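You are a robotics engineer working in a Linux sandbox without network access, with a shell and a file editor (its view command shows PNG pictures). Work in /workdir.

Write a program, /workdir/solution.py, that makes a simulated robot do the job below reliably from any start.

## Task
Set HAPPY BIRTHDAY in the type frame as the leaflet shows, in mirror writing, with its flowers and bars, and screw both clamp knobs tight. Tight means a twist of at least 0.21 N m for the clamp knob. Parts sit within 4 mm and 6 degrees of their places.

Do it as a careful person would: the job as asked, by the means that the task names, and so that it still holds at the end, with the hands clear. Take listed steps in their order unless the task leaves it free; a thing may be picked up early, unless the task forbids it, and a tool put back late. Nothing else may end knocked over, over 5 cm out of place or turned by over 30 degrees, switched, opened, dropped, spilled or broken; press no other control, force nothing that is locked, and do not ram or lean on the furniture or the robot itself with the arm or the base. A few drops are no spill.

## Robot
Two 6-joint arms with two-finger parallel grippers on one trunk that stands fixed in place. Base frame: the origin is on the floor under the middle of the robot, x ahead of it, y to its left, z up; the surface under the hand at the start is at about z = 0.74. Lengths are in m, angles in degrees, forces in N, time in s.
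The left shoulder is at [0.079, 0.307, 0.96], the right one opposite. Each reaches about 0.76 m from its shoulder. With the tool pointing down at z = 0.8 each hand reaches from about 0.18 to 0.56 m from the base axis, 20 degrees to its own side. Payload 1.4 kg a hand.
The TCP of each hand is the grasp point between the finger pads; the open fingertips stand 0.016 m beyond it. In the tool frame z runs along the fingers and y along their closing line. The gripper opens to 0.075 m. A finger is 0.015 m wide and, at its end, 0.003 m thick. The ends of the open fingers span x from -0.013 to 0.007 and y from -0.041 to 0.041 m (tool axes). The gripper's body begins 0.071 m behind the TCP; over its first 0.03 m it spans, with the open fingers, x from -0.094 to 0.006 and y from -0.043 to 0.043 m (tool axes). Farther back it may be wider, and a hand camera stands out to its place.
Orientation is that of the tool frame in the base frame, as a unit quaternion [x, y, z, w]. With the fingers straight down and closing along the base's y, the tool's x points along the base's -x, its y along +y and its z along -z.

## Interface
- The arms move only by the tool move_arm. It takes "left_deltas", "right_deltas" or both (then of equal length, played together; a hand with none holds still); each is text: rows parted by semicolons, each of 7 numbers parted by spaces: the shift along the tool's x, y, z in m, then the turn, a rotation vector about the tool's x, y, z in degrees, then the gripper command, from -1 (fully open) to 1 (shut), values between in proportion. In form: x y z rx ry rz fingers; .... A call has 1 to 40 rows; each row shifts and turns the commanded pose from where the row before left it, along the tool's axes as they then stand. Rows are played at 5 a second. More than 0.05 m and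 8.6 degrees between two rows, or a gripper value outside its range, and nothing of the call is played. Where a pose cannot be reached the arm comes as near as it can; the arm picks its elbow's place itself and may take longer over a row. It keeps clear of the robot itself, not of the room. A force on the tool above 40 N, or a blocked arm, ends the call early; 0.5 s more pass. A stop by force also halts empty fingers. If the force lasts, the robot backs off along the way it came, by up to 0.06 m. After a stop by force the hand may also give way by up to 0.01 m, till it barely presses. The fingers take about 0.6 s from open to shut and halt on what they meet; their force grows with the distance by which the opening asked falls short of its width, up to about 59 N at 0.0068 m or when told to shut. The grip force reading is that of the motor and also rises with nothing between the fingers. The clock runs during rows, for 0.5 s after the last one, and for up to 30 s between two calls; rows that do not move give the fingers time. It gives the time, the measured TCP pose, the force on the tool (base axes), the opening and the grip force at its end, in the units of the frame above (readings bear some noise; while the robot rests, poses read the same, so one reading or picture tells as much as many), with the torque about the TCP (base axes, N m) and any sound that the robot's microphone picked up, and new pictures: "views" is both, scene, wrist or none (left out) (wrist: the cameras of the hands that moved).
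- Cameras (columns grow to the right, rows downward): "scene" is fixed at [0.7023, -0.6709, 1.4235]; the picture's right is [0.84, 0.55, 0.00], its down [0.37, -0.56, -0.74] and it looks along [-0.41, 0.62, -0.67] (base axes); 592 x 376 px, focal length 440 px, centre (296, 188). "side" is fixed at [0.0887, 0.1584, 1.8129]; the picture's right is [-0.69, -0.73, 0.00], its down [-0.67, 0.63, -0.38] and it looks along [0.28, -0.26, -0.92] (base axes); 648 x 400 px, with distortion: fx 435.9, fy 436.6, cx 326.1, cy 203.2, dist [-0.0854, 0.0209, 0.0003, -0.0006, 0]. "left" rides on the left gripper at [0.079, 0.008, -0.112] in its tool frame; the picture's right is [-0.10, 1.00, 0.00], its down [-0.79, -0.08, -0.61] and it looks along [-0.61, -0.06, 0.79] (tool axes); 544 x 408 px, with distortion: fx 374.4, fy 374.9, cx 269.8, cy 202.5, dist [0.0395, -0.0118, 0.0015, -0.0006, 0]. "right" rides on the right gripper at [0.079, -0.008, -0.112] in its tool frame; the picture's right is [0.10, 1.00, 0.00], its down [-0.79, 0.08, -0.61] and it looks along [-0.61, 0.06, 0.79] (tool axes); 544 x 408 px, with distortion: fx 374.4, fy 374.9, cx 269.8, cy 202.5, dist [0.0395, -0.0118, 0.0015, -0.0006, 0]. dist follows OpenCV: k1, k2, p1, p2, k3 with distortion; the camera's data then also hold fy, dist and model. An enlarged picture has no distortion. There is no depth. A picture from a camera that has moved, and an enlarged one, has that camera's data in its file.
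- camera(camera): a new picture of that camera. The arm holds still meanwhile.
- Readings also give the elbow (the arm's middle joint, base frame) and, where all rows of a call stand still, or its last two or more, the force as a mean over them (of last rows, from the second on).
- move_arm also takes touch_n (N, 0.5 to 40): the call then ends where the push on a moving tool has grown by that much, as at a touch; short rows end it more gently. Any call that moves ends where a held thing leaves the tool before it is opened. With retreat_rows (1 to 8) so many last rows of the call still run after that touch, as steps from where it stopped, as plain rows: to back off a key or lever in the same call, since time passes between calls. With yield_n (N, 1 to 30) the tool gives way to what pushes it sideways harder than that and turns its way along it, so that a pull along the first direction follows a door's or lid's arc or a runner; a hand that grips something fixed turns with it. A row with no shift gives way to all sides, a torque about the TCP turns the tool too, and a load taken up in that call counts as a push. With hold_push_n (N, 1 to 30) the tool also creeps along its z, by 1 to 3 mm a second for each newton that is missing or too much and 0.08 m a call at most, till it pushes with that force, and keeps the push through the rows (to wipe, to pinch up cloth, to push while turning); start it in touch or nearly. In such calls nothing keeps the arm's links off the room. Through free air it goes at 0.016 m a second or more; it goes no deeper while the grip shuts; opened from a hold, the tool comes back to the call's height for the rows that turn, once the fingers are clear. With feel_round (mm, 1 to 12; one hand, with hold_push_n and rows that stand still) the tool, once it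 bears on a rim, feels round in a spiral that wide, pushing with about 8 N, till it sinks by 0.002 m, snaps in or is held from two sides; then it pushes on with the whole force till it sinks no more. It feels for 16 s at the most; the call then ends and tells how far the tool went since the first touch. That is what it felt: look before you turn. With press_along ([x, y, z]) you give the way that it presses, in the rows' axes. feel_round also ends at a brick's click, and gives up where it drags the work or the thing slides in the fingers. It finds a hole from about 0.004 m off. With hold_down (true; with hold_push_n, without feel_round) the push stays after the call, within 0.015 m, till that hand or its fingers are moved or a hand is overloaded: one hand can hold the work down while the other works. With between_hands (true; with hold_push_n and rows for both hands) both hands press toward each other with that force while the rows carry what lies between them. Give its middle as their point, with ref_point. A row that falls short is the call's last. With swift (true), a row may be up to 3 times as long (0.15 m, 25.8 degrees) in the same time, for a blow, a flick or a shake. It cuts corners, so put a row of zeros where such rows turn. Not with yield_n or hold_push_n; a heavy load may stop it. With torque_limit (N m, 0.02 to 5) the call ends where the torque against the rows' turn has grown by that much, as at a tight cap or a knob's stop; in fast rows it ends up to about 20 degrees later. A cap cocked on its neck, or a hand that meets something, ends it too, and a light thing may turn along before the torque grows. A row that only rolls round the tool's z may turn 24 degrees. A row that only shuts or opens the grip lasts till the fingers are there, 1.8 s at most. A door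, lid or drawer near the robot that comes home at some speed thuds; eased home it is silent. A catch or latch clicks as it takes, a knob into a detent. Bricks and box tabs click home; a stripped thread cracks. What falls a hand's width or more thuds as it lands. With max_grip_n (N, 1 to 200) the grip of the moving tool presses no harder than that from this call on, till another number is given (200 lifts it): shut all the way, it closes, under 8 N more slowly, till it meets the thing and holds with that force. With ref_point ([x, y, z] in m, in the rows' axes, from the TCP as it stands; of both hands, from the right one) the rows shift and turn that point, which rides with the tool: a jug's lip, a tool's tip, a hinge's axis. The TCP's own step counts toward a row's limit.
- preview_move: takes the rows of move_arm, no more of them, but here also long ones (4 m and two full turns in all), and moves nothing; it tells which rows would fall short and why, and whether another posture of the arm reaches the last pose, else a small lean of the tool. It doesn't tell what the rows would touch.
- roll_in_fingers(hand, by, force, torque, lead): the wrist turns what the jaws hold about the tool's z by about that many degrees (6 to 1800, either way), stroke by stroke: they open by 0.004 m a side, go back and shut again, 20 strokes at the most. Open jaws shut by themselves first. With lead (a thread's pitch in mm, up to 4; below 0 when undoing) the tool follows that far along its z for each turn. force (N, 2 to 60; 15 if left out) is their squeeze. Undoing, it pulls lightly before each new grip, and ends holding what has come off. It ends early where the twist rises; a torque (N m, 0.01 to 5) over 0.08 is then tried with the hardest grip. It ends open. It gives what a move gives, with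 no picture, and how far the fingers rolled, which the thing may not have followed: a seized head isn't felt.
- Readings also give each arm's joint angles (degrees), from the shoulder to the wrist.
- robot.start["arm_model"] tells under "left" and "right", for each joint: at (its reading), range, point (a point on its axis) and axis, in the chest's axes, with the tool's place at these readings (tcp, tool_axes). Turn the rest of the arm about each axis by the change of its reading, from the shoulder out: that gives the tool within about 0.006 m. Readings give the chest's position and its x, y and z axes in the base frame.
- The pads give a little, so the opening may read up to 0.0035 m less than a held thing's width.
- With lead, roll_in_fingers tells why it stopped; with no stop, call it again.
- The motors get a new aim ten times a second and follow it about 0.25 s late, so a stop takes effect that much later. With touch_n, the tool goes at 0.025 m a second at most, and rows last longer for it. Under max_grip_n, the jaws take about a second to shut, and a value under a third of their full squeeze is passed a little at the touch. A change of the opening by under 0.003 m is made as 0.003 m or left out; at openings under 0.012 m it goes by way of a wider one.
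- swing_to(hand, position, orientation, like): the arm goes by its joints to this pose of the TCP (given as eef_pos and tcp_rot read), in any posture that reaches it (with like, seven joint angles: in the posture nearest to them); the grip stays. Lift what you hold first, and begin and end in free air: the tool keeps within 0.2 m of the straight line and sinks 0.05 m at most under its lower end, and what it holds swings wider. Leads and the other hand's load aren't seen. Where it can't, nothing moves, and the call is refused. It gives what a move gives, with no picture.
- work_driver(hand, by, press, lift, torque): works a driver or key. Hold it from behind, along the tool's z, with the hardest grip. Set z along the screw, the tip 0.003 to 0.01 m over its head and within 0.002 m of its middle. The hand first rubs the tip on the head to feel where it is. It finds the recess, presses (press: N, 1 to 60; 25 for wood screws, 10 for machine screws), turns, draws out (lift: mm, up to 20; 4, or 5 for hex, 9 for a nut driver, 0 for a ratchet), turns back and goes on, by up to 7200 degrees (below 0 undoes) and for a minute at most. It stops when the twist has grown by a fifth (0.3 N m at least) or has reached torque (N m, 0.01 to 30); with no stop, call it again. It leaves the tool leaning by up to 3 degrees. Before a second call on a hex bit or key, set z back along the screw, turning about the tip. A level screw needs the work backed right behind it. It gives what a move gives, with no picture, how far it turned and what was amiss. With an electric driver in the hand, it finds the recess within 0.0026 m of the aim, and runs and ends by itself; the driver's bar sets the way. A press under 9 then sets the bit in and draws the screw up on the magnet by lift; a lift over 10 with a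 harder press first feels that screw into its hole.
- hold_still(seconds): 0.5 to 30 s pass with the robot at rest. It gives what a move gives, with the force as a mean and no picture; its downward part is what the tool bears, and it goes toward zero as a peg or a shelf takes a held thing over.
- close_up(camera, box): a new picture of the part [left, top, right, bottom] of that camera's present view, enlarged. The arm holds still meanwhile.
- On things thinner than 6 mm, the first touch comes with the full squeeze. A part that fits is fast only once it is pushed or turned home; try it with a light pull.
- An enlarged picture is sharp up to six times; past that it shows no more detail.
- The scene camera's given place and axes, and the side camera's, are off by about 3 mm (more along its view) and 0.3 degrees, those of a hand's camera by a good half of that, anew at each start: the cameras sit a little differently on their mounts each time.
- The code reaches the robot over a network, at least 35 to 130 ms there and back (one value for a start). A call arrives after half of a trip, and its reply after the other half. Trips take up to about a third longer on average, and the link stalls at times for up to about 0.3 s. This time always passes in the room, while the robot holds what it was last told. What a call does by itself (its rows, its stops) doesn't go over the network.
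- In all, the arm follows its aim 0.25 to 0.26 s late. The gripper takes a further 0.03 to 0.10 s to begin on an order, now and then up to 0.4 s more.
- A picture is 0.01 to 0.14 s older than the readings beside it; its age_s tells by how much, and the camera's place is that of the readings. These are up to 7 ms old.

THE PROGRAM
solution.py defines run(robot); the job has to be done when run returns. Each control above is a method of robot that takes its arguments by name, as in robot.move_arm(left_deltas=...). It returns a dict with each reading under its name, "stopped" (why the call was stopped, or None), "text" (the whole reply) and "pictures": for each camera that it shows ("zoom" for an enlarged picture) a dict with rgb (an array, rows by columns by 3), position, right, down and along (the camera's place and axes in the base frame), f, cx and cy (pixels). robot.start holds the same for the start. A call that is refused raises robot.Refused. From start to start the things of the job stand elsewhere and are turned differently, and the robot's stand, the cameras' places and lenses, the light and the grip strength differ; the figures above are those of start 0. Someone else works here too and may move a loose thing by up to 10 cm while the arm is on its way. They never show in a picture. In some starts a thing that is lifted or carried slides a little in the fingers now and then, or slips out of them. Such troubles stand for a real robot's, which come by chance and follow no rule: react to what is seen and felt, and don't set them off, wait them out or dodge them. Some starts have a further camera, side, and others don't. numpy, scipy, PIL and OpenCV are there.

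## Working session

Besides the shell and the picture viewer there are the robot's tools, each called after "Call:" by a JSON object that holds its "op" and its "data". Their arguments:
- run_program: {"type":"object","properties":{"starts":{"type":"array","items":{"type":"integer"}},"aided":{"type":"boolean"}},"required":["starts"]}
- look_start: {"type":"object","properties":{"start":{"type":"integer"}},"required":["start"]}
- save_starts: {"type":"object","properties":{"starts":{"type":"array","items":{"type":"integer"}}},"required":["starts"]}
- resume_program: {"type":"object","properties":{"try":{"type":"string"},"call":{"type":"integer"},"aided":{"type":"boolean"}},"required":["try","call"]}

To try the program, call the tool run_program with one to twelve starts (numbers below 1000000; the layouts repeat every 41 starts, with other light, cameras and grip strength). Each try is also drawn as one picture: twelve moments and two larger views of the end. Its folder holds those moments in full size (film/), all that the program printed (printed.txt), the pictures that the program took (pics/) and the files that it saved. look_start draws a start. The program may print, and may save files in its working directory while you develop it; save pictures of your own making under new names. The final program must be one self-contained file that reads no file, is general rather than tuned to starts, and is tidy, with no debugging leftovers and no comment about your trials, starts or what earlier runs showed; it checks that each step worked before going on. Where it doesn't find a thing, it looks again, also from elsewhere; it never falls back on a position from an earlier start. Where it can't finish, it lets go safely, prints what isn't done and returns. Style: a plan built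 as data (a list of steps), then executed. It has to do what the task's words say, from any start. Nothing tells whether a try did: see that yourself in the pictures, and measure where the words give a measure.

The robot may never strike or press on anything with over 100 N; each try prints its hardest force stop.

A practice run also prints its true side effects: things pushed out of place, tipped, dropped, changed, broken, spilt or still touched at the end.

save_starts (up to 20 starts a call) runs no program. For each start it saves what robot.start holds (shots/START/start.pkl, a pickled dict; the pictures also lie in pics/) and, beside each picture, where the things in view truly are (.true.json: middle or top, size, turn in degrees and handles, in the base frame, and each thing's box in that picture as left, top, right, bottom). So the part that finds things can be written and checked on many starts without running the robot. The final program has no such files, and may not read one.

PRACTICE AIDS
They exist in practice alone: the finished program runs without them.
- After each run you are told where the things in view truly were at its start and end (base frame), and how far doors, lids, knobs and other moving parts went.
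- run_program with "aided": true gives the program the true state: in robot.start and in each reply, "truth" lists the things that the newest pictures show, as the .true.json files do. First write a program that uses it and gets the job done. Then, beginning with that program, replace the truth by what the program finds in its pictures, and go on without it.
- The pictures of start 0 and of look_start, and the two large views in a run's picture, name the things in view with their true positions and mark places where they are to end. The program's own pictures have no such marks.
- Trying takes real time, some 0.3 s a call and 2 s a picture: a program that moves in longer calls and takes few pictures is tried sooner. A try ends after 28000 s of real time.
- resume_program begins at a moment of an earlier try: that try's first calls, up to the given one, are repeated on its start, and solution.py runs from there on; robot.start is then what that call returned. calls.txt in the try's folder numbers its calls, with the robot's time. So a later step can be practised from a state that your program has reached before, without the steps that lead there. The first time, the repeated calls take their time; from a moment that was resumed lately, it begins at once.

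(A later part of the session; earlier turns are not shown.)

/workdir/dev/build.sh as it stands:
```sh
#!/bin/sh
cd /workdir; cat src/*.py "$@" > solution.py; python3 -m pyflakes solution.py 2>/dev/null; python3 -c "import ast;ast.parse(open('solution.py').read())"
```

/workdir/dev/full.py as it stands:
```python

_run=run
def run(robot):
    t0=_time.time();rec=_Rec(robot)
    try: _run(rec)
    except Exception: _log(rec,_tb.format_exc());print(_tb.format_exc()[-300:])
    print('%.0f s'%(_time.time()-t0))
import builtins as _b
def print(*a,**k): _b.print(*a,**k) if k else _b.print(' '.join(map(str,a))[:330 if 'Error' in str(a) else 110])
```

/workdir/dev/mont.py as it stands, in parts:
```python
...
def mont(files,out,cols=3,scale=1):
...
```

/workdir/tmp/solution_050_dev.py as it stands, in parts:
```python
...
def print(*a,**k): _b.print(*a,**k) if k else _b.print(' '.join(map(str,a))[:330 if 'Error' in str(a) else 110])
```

View /workdir/tmp/a.png

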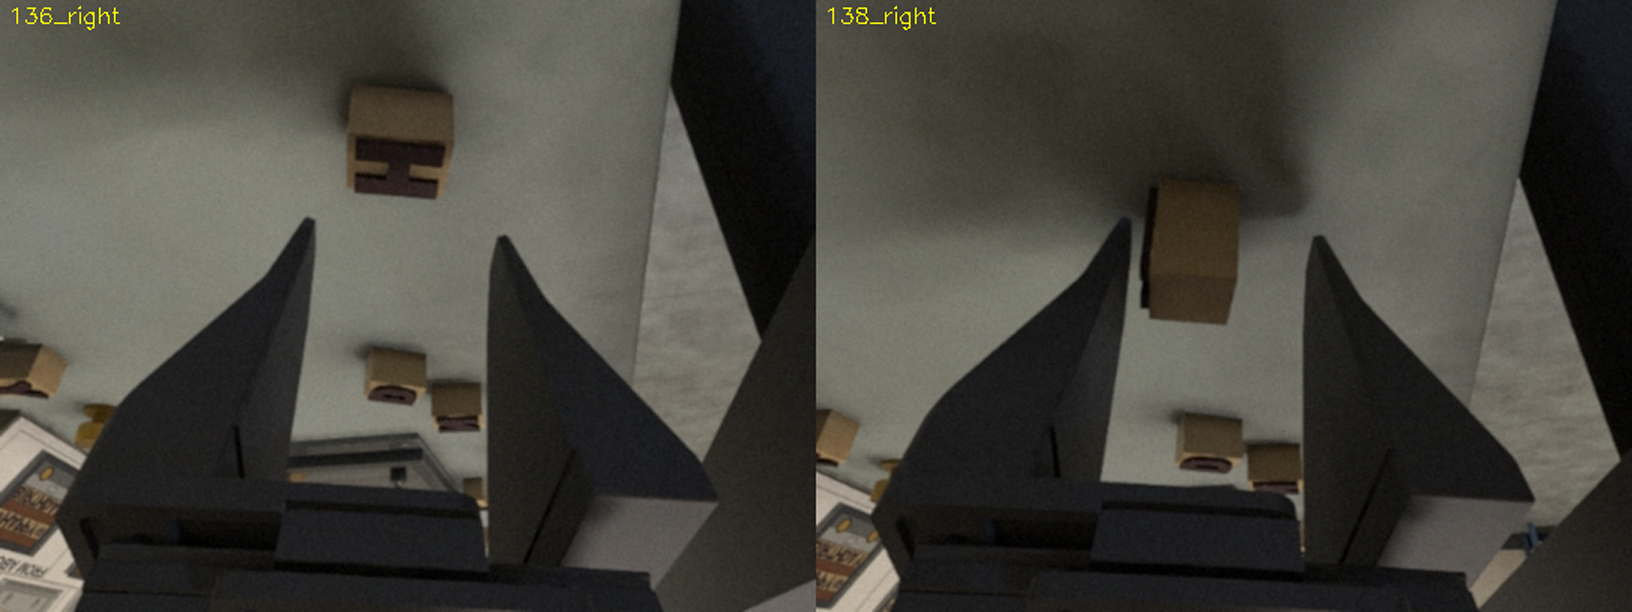

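View /workdir/tmp/c.png

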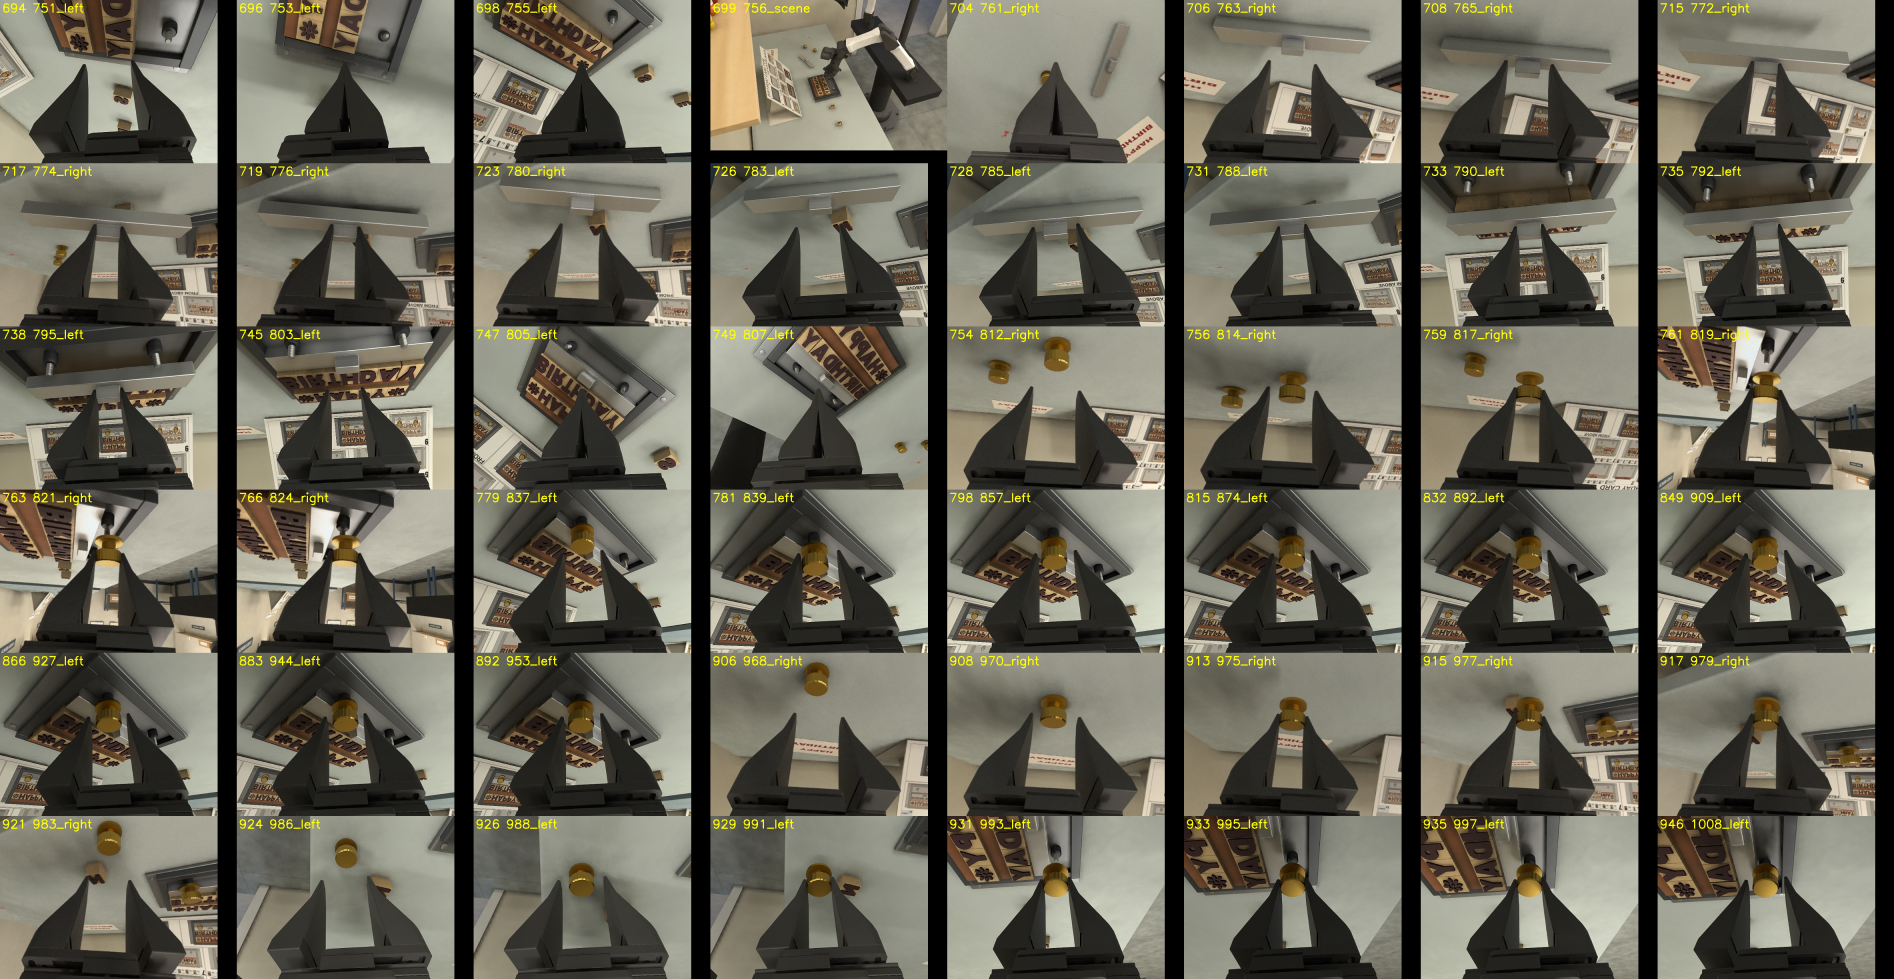

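```bash
cd /workdir && cat > tmp/span2.py <<'E'
import sys,glob,os,re,cv2,numpy as np
sys.path.insert(0,'dev');from mont import mont
ims=[]
for spec in sys.argv[4:]:
    s,a,b=map(int,spec.split(':'))
    d=f'runs/059_start{s}'
    cams=[int(l.split()[0]) for l in open(d+'/calls.txt') if l[0].isdigit() and l.split()[3]=='camera']
    pics=sorted((f for f in glob.glob(d+'/pics/*.png') if not os.path.basename(f).startswith('000')),key=lambda f:int(os.path.basename(f).split('_')[0]))
    for c,f in [(c,f) for c,f in zip(cams,pics) if a<=c<=b and ('left' in f or 'right' in f)]:
        im=cv2.imread(f);cv2.putText(im,f'{s}:{c} {f[-9:-4].strip("_")[0]}',(5,40),0,1.4,(0,255,255),3);ims.append(im[:,:,::-1])
print(len(ims));mont(ims,sys.argv[1],int(sys.argv[2]),float(sys.argv[3]))
E
python3 tmp/span2.py tmp/b.png 10 0.35 32:60:100 33:160:212 40:262:354 39:490:590;  python3 tmp/span2.py tmp/c.png 10 0.35 36:79:168 39:74:192 40:52:130
```

```text
86
85
```

View /workdir/tmp/b.png

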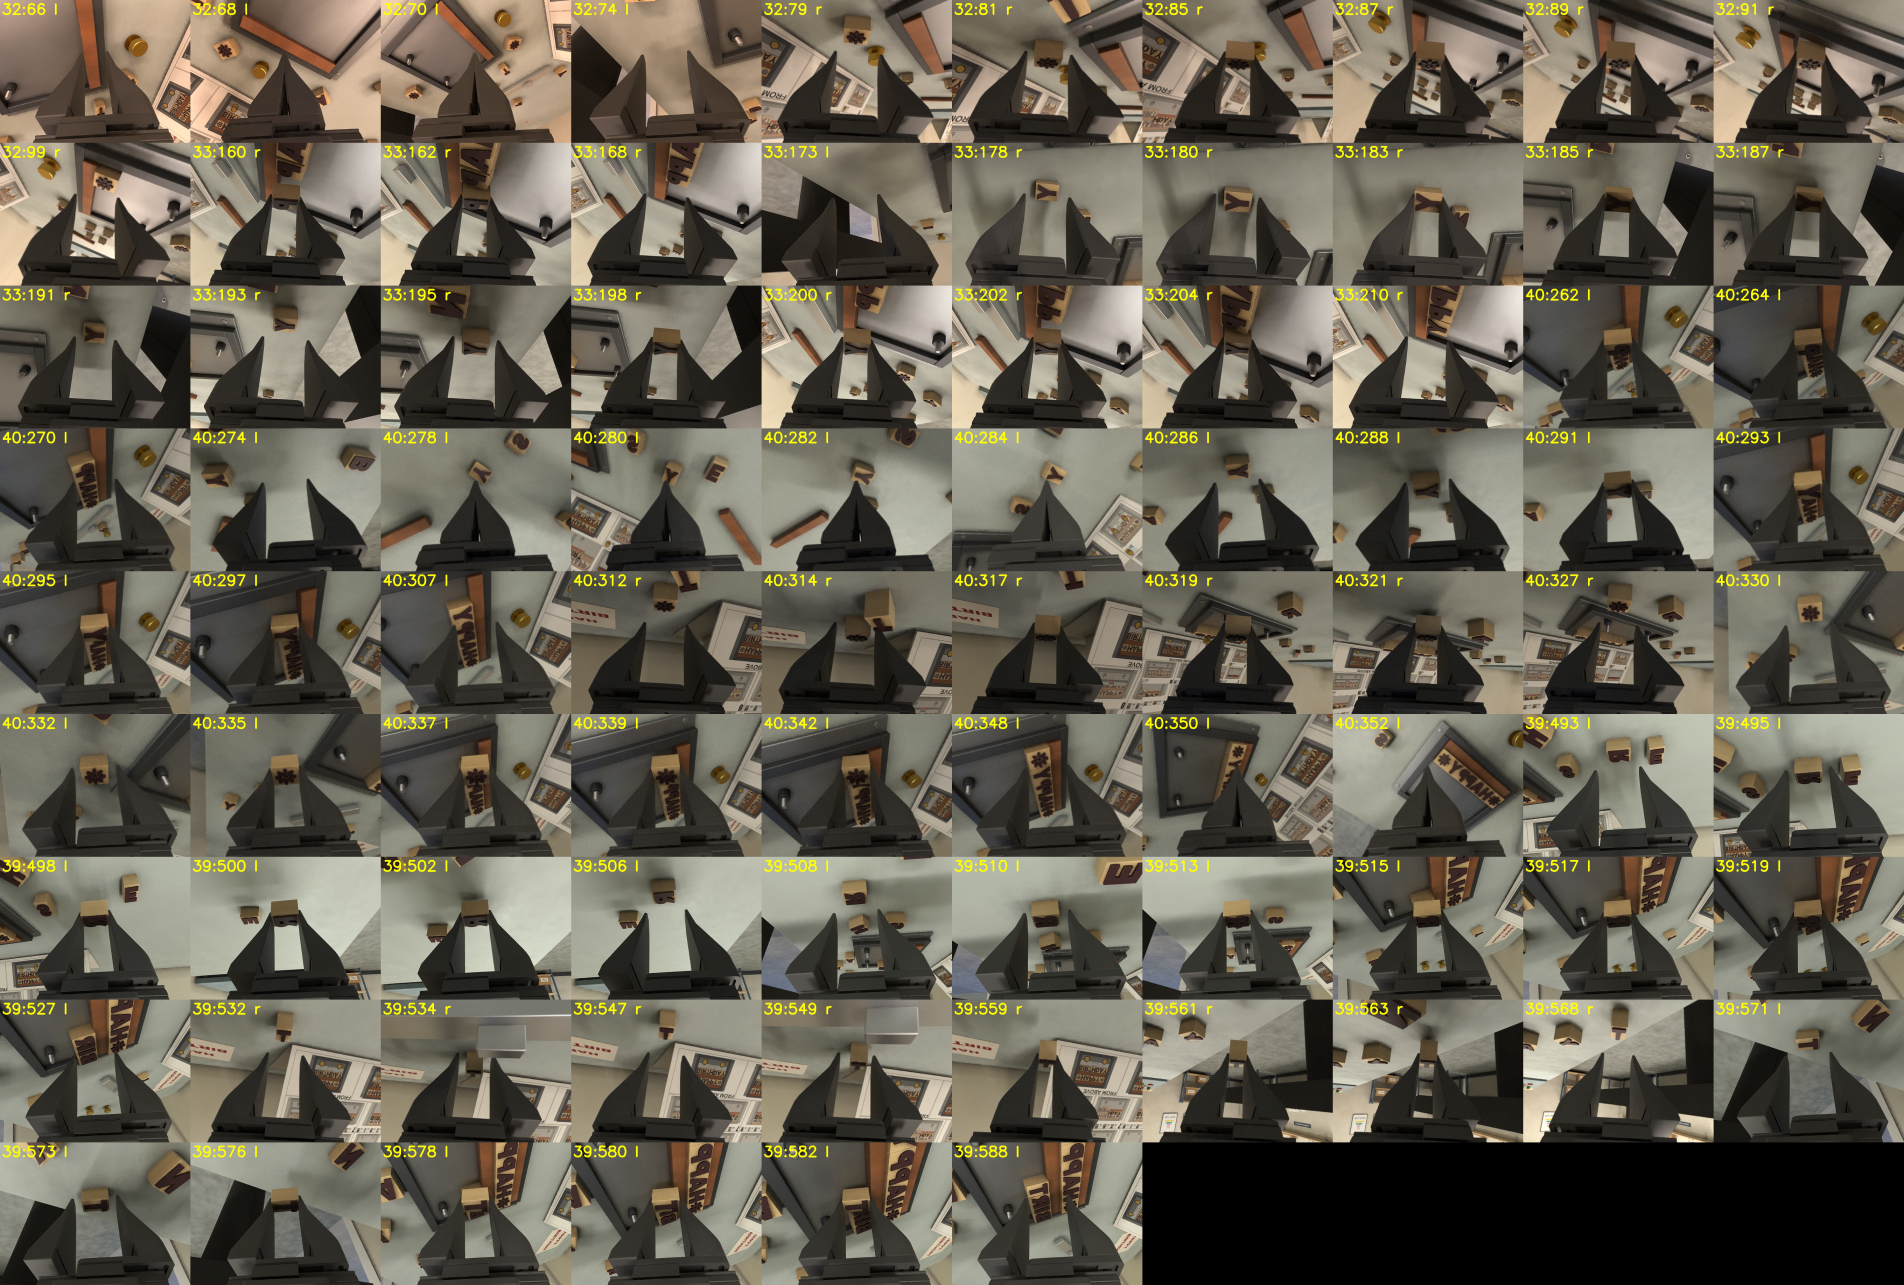

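View /workdir/tmp/c.png

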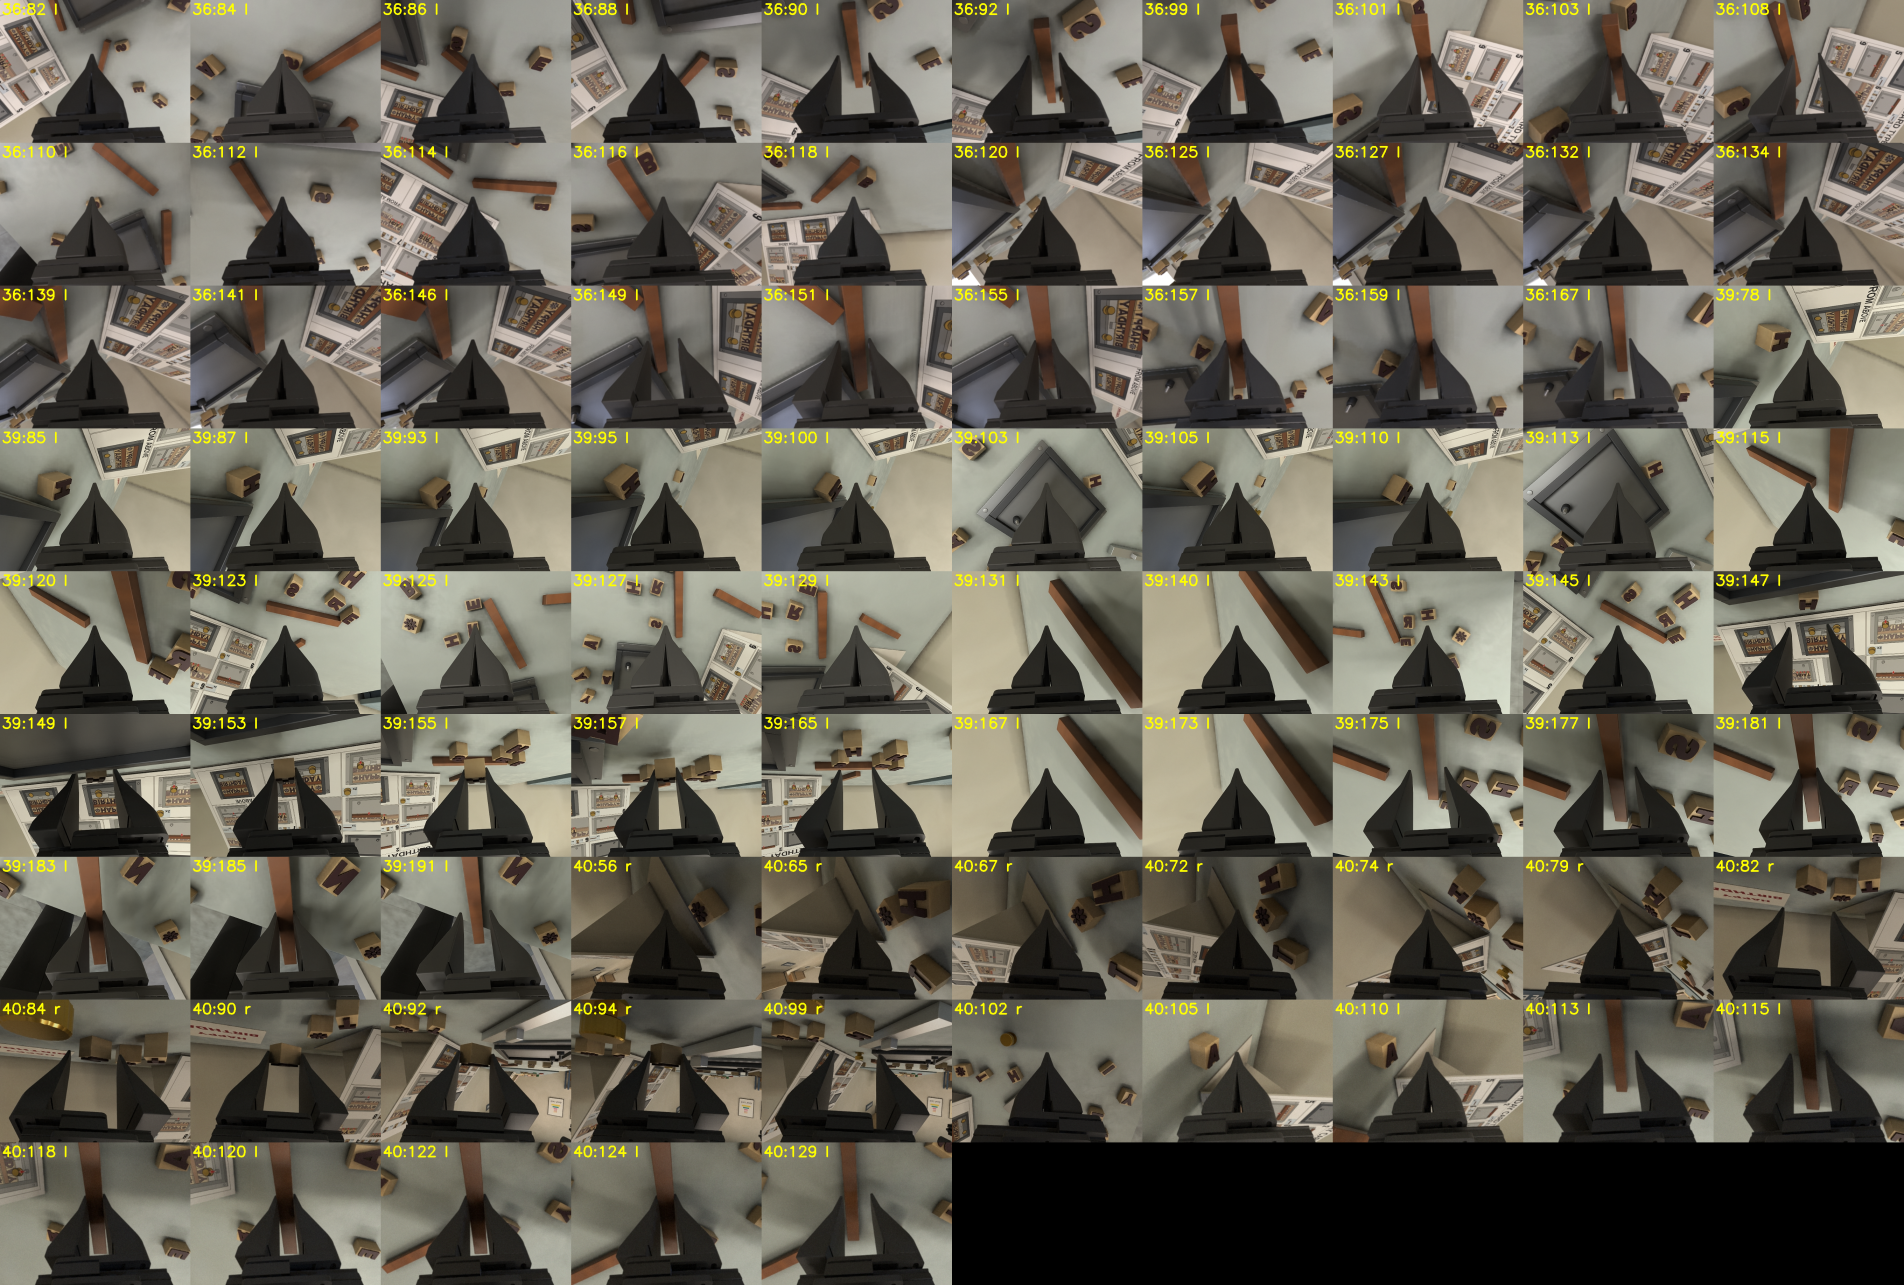

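```bash
cd /workdir && sed -n 528,560p runs/059_start39/calls.txt | tr '\n' ';'; echo; sed -n 2238,2300p solution.py; python3 tmp/span2.py tmp/b.png 5 0.7 39:530:560
```

```text
528 1050.6 s swing_to;529 1051.6 s move_arm;530 1057.1 s move_arm;531 1062.3 s move_arm;532 1062.4 s camera;533 1065.2 s move_arm;534 1065.3 s camera;535 1067.1 s move_arm;536 1068.6 s move_arm;537 1069.8 s move_arm;538 1071.2 s move_arm;539 1072.6 s move_arm;540 1074.0 s move_arm;541 1075.5 s move_arm;542 1077.3 s move_arm;543 1078.1 s swing_to;544 1079.1 s move_arm;545 1082.3 s move_arm;546 1083.5 s move_arm;547 1083.6 s camera;548 1086.5 s move_arm;549 1086.6 s camera;550 1088.3 s move_arm;551 1089.5 s move_arm;552 1090.7 s move_arm;553 1092.1 s move_arm;554 1093.5 s move_arm;555 1095.0 s move_arm;556 1096.0 s move_arm;557 1098.2 s move_arm;558 1099.4 s move_arm;559 1099.5 s camera;560 1105.2 s move_arm;
    def pick(self, arm, thing, grip, opening):
        """Close in on the thing, grip it and lift it."""
        self.lost_at[thing.kind] = thing.middle
        arm.rise()
        arm.opening = opening
        arm.travel(arm.above(thing.T @ grip.T))
        first_try, thing.failures = not thing.failures, (*thing.failures, thing.T @ grip.T)
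        if thing not in (self.look(arm) or self.look(arm)) and (first_try or not thing.sure) and not grip.rough:
            thing.missed = 1
            raise Trouble(f'the {thing.kind} is not where it was')
        if not np.isfinite(self.planner.taking(thing.T, grip, thing)[0]):
            raise Trouble(f'something is in the way of the {thing.kind}')
        arm.glide(thing.T @ grip.T)
        self.look(arm)
        if arm.settle(thing.T @ grip.T, np.array([1.5, 1.5, 1.2, 2, 2, 2]) * spread(1, 1), TIP) > 4.5:
            raise Trouble(f'the hand does not get to the {thing.kind}')
        grasp = inv(arm.tool) @ thing.T
        arm.fingers(0, max_grip_n=200)
        if not (6 * MM if grip.rough else grip.width - 2.8 * MM) < arm.width < grip.width + 2 * MM:
            arm.fingers(opening)
            thing.missed = 1
            raise Trouble(f'the fingers did not close on the {thing.kind}')
        self.world.remove(thing)
        thing.failures = ()
        grasp = shift(apply(grasp, grip.T[:3, 3]) * [1, 0, 1]) @ inv(grip.T)
        arm.take(thing, squared(grasp, thing.kind, arm.width) if grip.rough else grasp)
        arm.rise()
        self.look(arm)

    def lower(self, arm, seat, tolerance=np.array([1, 1.5, 1.5, 1, 2, 1.5])):
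        """Bring the held thing into its seat."""
        world = self.world

        def tool_at(T):
            return world.frame.T @ T @ inv(arm.grasp)

        arm.travel(arm.above(tool_at(seat.clear[0])))
        self.look(arm)
        if (not (arm.held.placed or seat.stud)
                and world.solids().gap(apply(world.frame.T @ seat.home, arm.held.shape.edges[:, :3])).min() < 0):
            raise Trouble(f'something lies where the {arm.held.kind} was to go')
        for T in seat.clear:
            if abs(offset(arm.tool, tool_at(T))[:3]).max() > 2 * MM:
                arm.glide(tool_at(T), pace=6 * MM)
                self.look(arm)
            miss = arm.settle(tool_at(T), tolerance * spread(1, 1) * (1 if T is seat.clear[-1] else 1.6), arm.grasp[:3, 3])
            if miss > 3.5:
                raise Trouble(f'the {arm.held.kind} does not get to its place')
        arm.glide(*map(tool_at, seat.touch), pace=4 * MM, touching=True)

    def put(self, arm, seat, rough=False):
        """Bring the held thing into its seat and let go; return whether it is seen to lie there."""
        world, thing = self.world, arm.held
        spot = apply(world.frame.T, seat.home[:3, 3])
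        try:
            for _ in range(3 if seat.snug else 1):
                self.lower(arm, seat)
                heights = apply(arm.tool @ arm.grasp, thing.shape.corners)[:, 2] - world.floor(spot)
                hang = heights[:4].max() if seat.snug else heights.min()
                if hang <= seat.hang:
                    break
            if hang > seat.hang and (thing.placed or arm.bumps < 2):
                raise Trouble(f'the {thing.kind} does not go down')
5
```

```bash
cd /workdir && python3 tmp/span2.py tmp/b.png 4 0.8 39:113:146 39:166:178; grep -n "def nudge\|def push\|def shove\|def drag\|def fetch\|def free\|def draw" solution.py
```

```text
15
67:def nudge(T, d):
671:    def draw(layers):
1390:    def drag_terms(self, q, way):
1878:    def free_spots(self, thing):
2013:    def pushing(self, start, end):
2020:    def free_ways(self, thing):
2049:    def drawing(self, thing):
2349:    def push(self, start, end, moved):
2471:    def fetch_far_parts(self):
2564:    def push_up(self, names, allowed):
```

View /workdir/tmp/b.png

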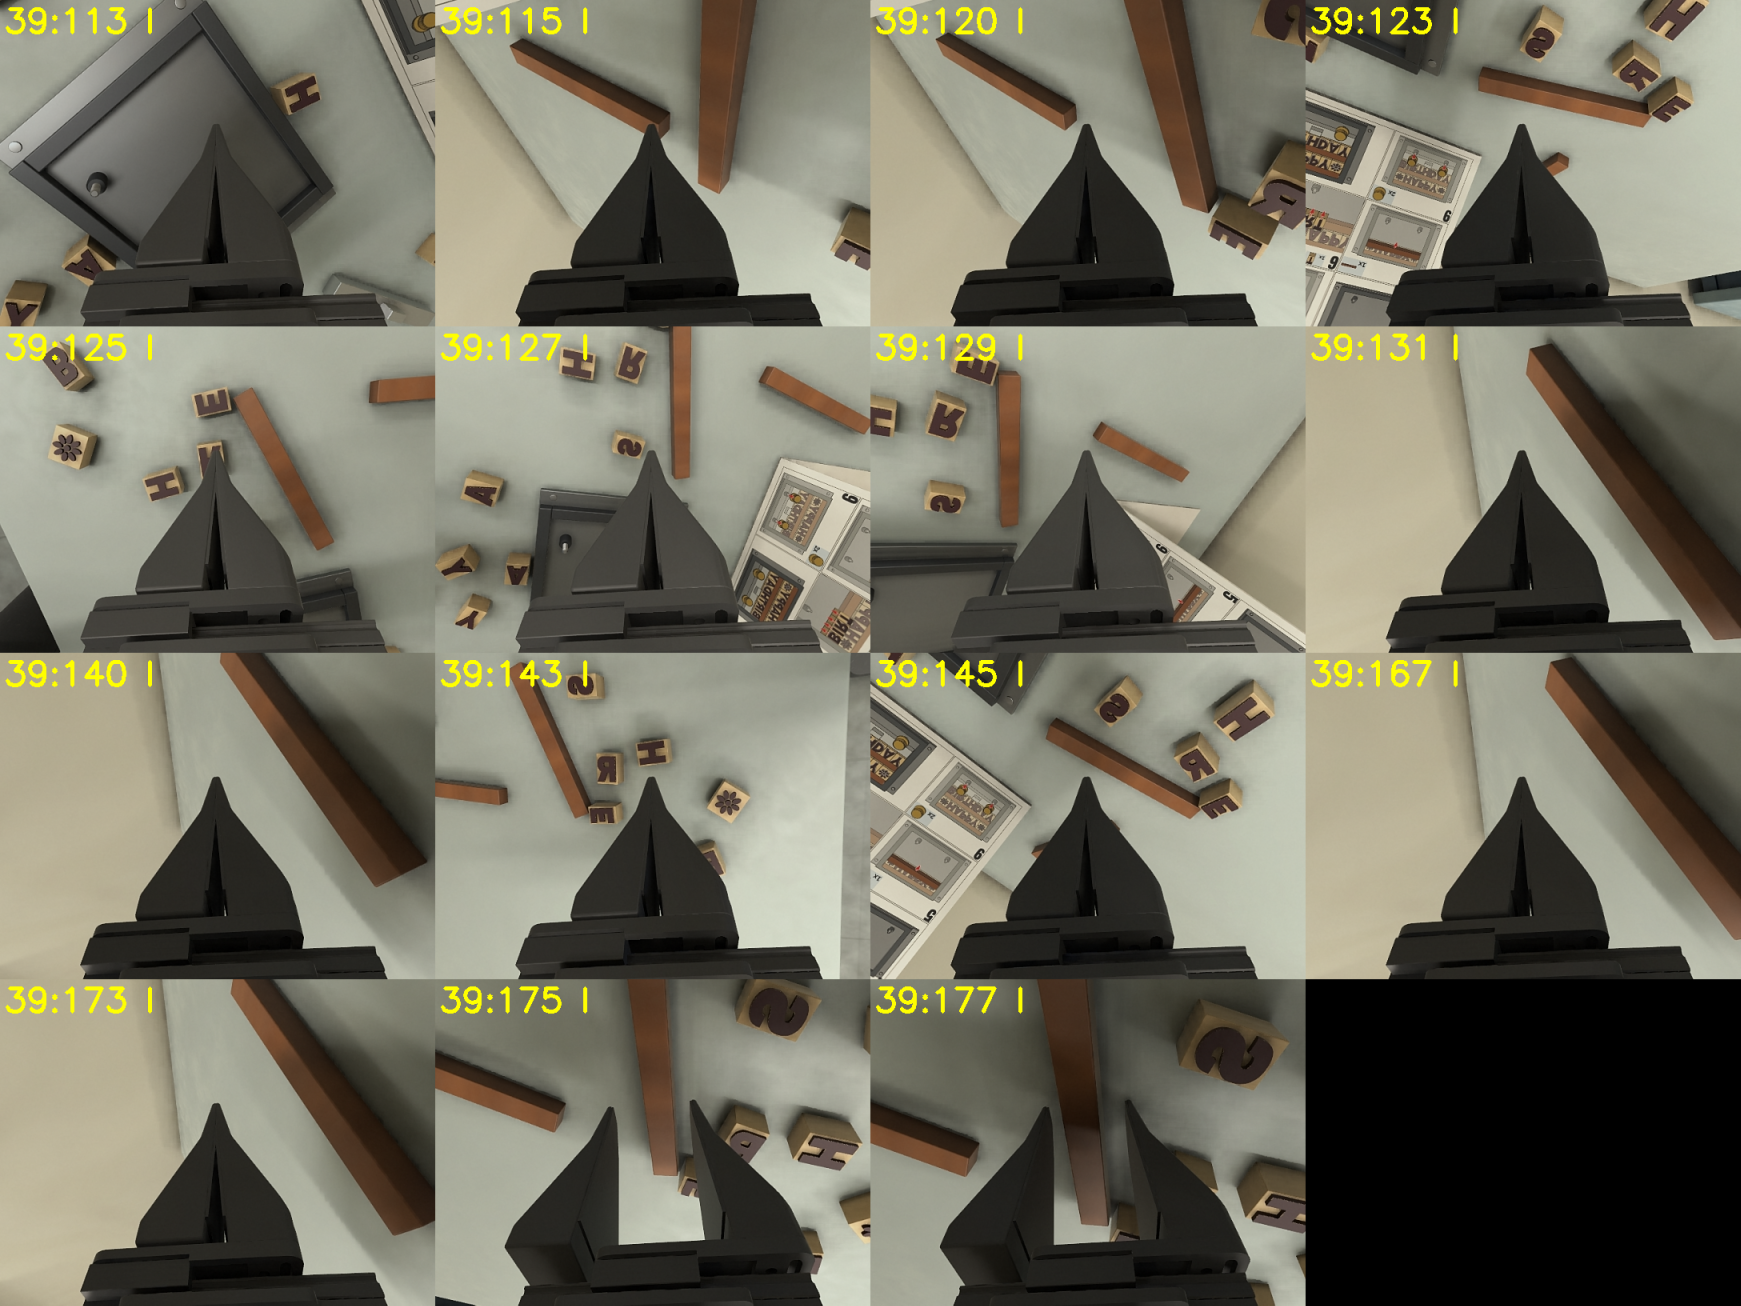

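```bash
cd /workdir && cp solution.py tmp/solution_final_059.py && md5sum solution.py && cp -r src tmp/src_059 && sed -n 2005,2080p solution.py && sh dev/build.sh dev/rec.py dev/ckpt.py dev/full.py && cmp solution.py tmp/solution_dev_058.py && echo same-as-058
```

```text
8fd1ff9a327dcebf7ff86af386039311  solution.py

    def stroke_strain(self, hand, turns, *places):
        """The arm's greatest strain with each of these turns at these places."""
        tools = np.array([turns] * len(places))
        for stack, place in zip(tools, places):
            stack[:, :3, 3] += place
        return self.world.strain(hand, tools).max(0)

    def pushing(self, start, end):
        way = unit(end - start)
        turns = np.array([turn(-tilt * np.cross(Z, way)) @ downward(np.zeros(3), np.arctan2(way[1], way[0]) + yaw, lean) @ shift(-TIP)
                          for tilt, yaw, lean in grid([10, 20, 30, 40], [-90, 0, 90, 180], range(-10, 45, 10)) * DEG])
        return self.best_stroke([Stroke(cost + 3 * (1 + T[2, 2]), hand, T, start, end) for hand in SIDE
                                 for cost, T in zip(self.stroke_strain(hand, turns, start, end, start + 0.025 * Z), turns)], None)

    def free_ways(self, thing):
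        """For each direction in which a thing can slide to a handier place: the way, and a cost that falls with the gain."""
        room, paper, ways = self.world.solids([thing]), KDTree(self.world.paper), []
        rim = apply(thing.T, thing.shape.edges[:, :3]) * [1, 1, 0] + (TABLE + 3 * MM) * Z
        least = min(4 * MM, room.gap(rim).min() - MM)
        for yaw in np.arange(0, 360, 10) * DEG:
            steps = np.arange(1, 7)[:, None] * 7 * MM * rot(yaw * Z)[:, 0]
            free = np.array(list(itertools.takewhile(lambda way: room.gap(rim + way).min() > least, steps))).reshape(-1, 3)
            gains = self.awkwardness(thing.middle[None]) - self.awkwardness(thing.middle + free)
            shoves = np.cumsum([paper.query(rim + way)[0].min() < 7 * MM for way in free])
            costs = [200 * max(0, 0.02 - room.gap(rim + way).min()) + 4 * shove - 400 * gain
                     for way, shove, gain in zip(free, shoves, gains)]
            ways += [(way, cost) for way, cost, gain in zip(free, costs, gains) if cost == min(costs) and gain > 8 * MM]
        return ways

    def hooks(self, thing, yaw):
        """Poses of the shut hand, reaching along this heading, in which its fingertips lie just over a thing's far rim."""
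        ahead, fingers = rot(yaw * Z)[:, 0], hand_points(0)[len(HAND_POINTS):]
        column = thing.middle + np.arange(40)[:, None] * MM * Z
        line = column[thing.solids.gap(column) < 0][-2] + np.arange(90)[:, None] * MM * ahead
        rim, heights, poses = line[thing.solids.gap(line) < 0][-1], np.arange(-10, 16)[:, None, None] * MM * Z, []
        for lean, roll in grid([30, 40, 46, 50, 54, 57, 60, 63, 66], [0, -45, 45, -75, 75, -90, 90]) * DEG:
            T = downward(rim, yaw, lean) @ turn(roll * Z) @ shift(-TIP)
            T = shift((4 * MM - ((apply(T, fingers[fingers[:, 2] > FINGERTIP - MM]) - rim) @ ahead).min()) * ahead) @ T
            points = apply(T, fingers[fingers[:, 2] > -0.03]) + heights
            free = (thing.solids.gap(points.reshape(-1, 3)).reshape(len(heights), -1).min(1) > 0) & (points[..., 2].min(1) > TABLE + 5 * MM)
            poses += [shift(height) @ T for height in heights[free][:1, 0]]
        return np.array([T for T in poses if apply(T, HAND_POINTS)[:, 2].min() > TABLE + 8 * MM]).reshape(-1, 4, 4)

    def drawing(self, thing):
        """The best stroke to draw a thing to a handier place by leaning on its far rim, without tipping it."""
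        strokes, ways, extents = [], self.free_ways(thing), np.ptp(thing.shape.corners, axis=0)
        tall, press = abs(thing.T[2, :3]) @ extents, (12 + 8 * WEIGHT.get(thing.kind, 0)) * MM
        for hand, aside in itertools.product(SIDE, np.arange(-40, 41, 10) * DEG):
            out = thing.middle - shoulder(hand)
            yaw = np.arctan2(out[1], out[0]) + aside
            turns = self.hooks(thing, yaw) if np.hypot(*out[:2]) < 0.77 else ()
            for way, gain in ways if len(turns) else ():
                askew = np.arccos(np.clip(-unit(way) @ rot(yaw * Z)[:, 0], -1, 1)) / (25 * DEG)
                tipping = 1.5 * (tall * abs(unit(way) @ thing.T[:3, :3]) / extents).max() ** 6
                start, end = 2 * MM * Z, way + 5 * MM * unit(way)
                costs = self.stroke_strain(hand, turns, start, end, 0.03 * Z) + gain + askew ** 2 + tipping
                strokes += [Stroke(cost, hand, T, start, end, way, press)
                            for cost, T in zip(costs, turns) if np.isfinite(cost) and askew < 2.5]
        return self.best_stroke(strokes, thing)


# ---------------------------------------------------------------- the job

PITCH, KNOB_SEATED = 1.0 * MM, 21 * MM
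EASY_MOVE = 5
# Readings of the twist (N m) hold up to 0.1 of the joints' friction, and tight is 0.21.
RUNNING_TWIST, TIGHT_TWIST, FULL_TWIST = 0.15, 0.32, 0.4


class Typesetter:
    def __init__(self, robot):
        self.robot, self.world = robot, World()
        self.arms = {hand: Arm(robot, self.world, hand) for hand in SIDE}
        self.planner, self.dice = Planner(self.world), np.random.default_rng(0)
        self.busy, self.parts, self.lost_at, self.fallen, self.twists = 'left', {}, {}, [], {}
same-as-058
```

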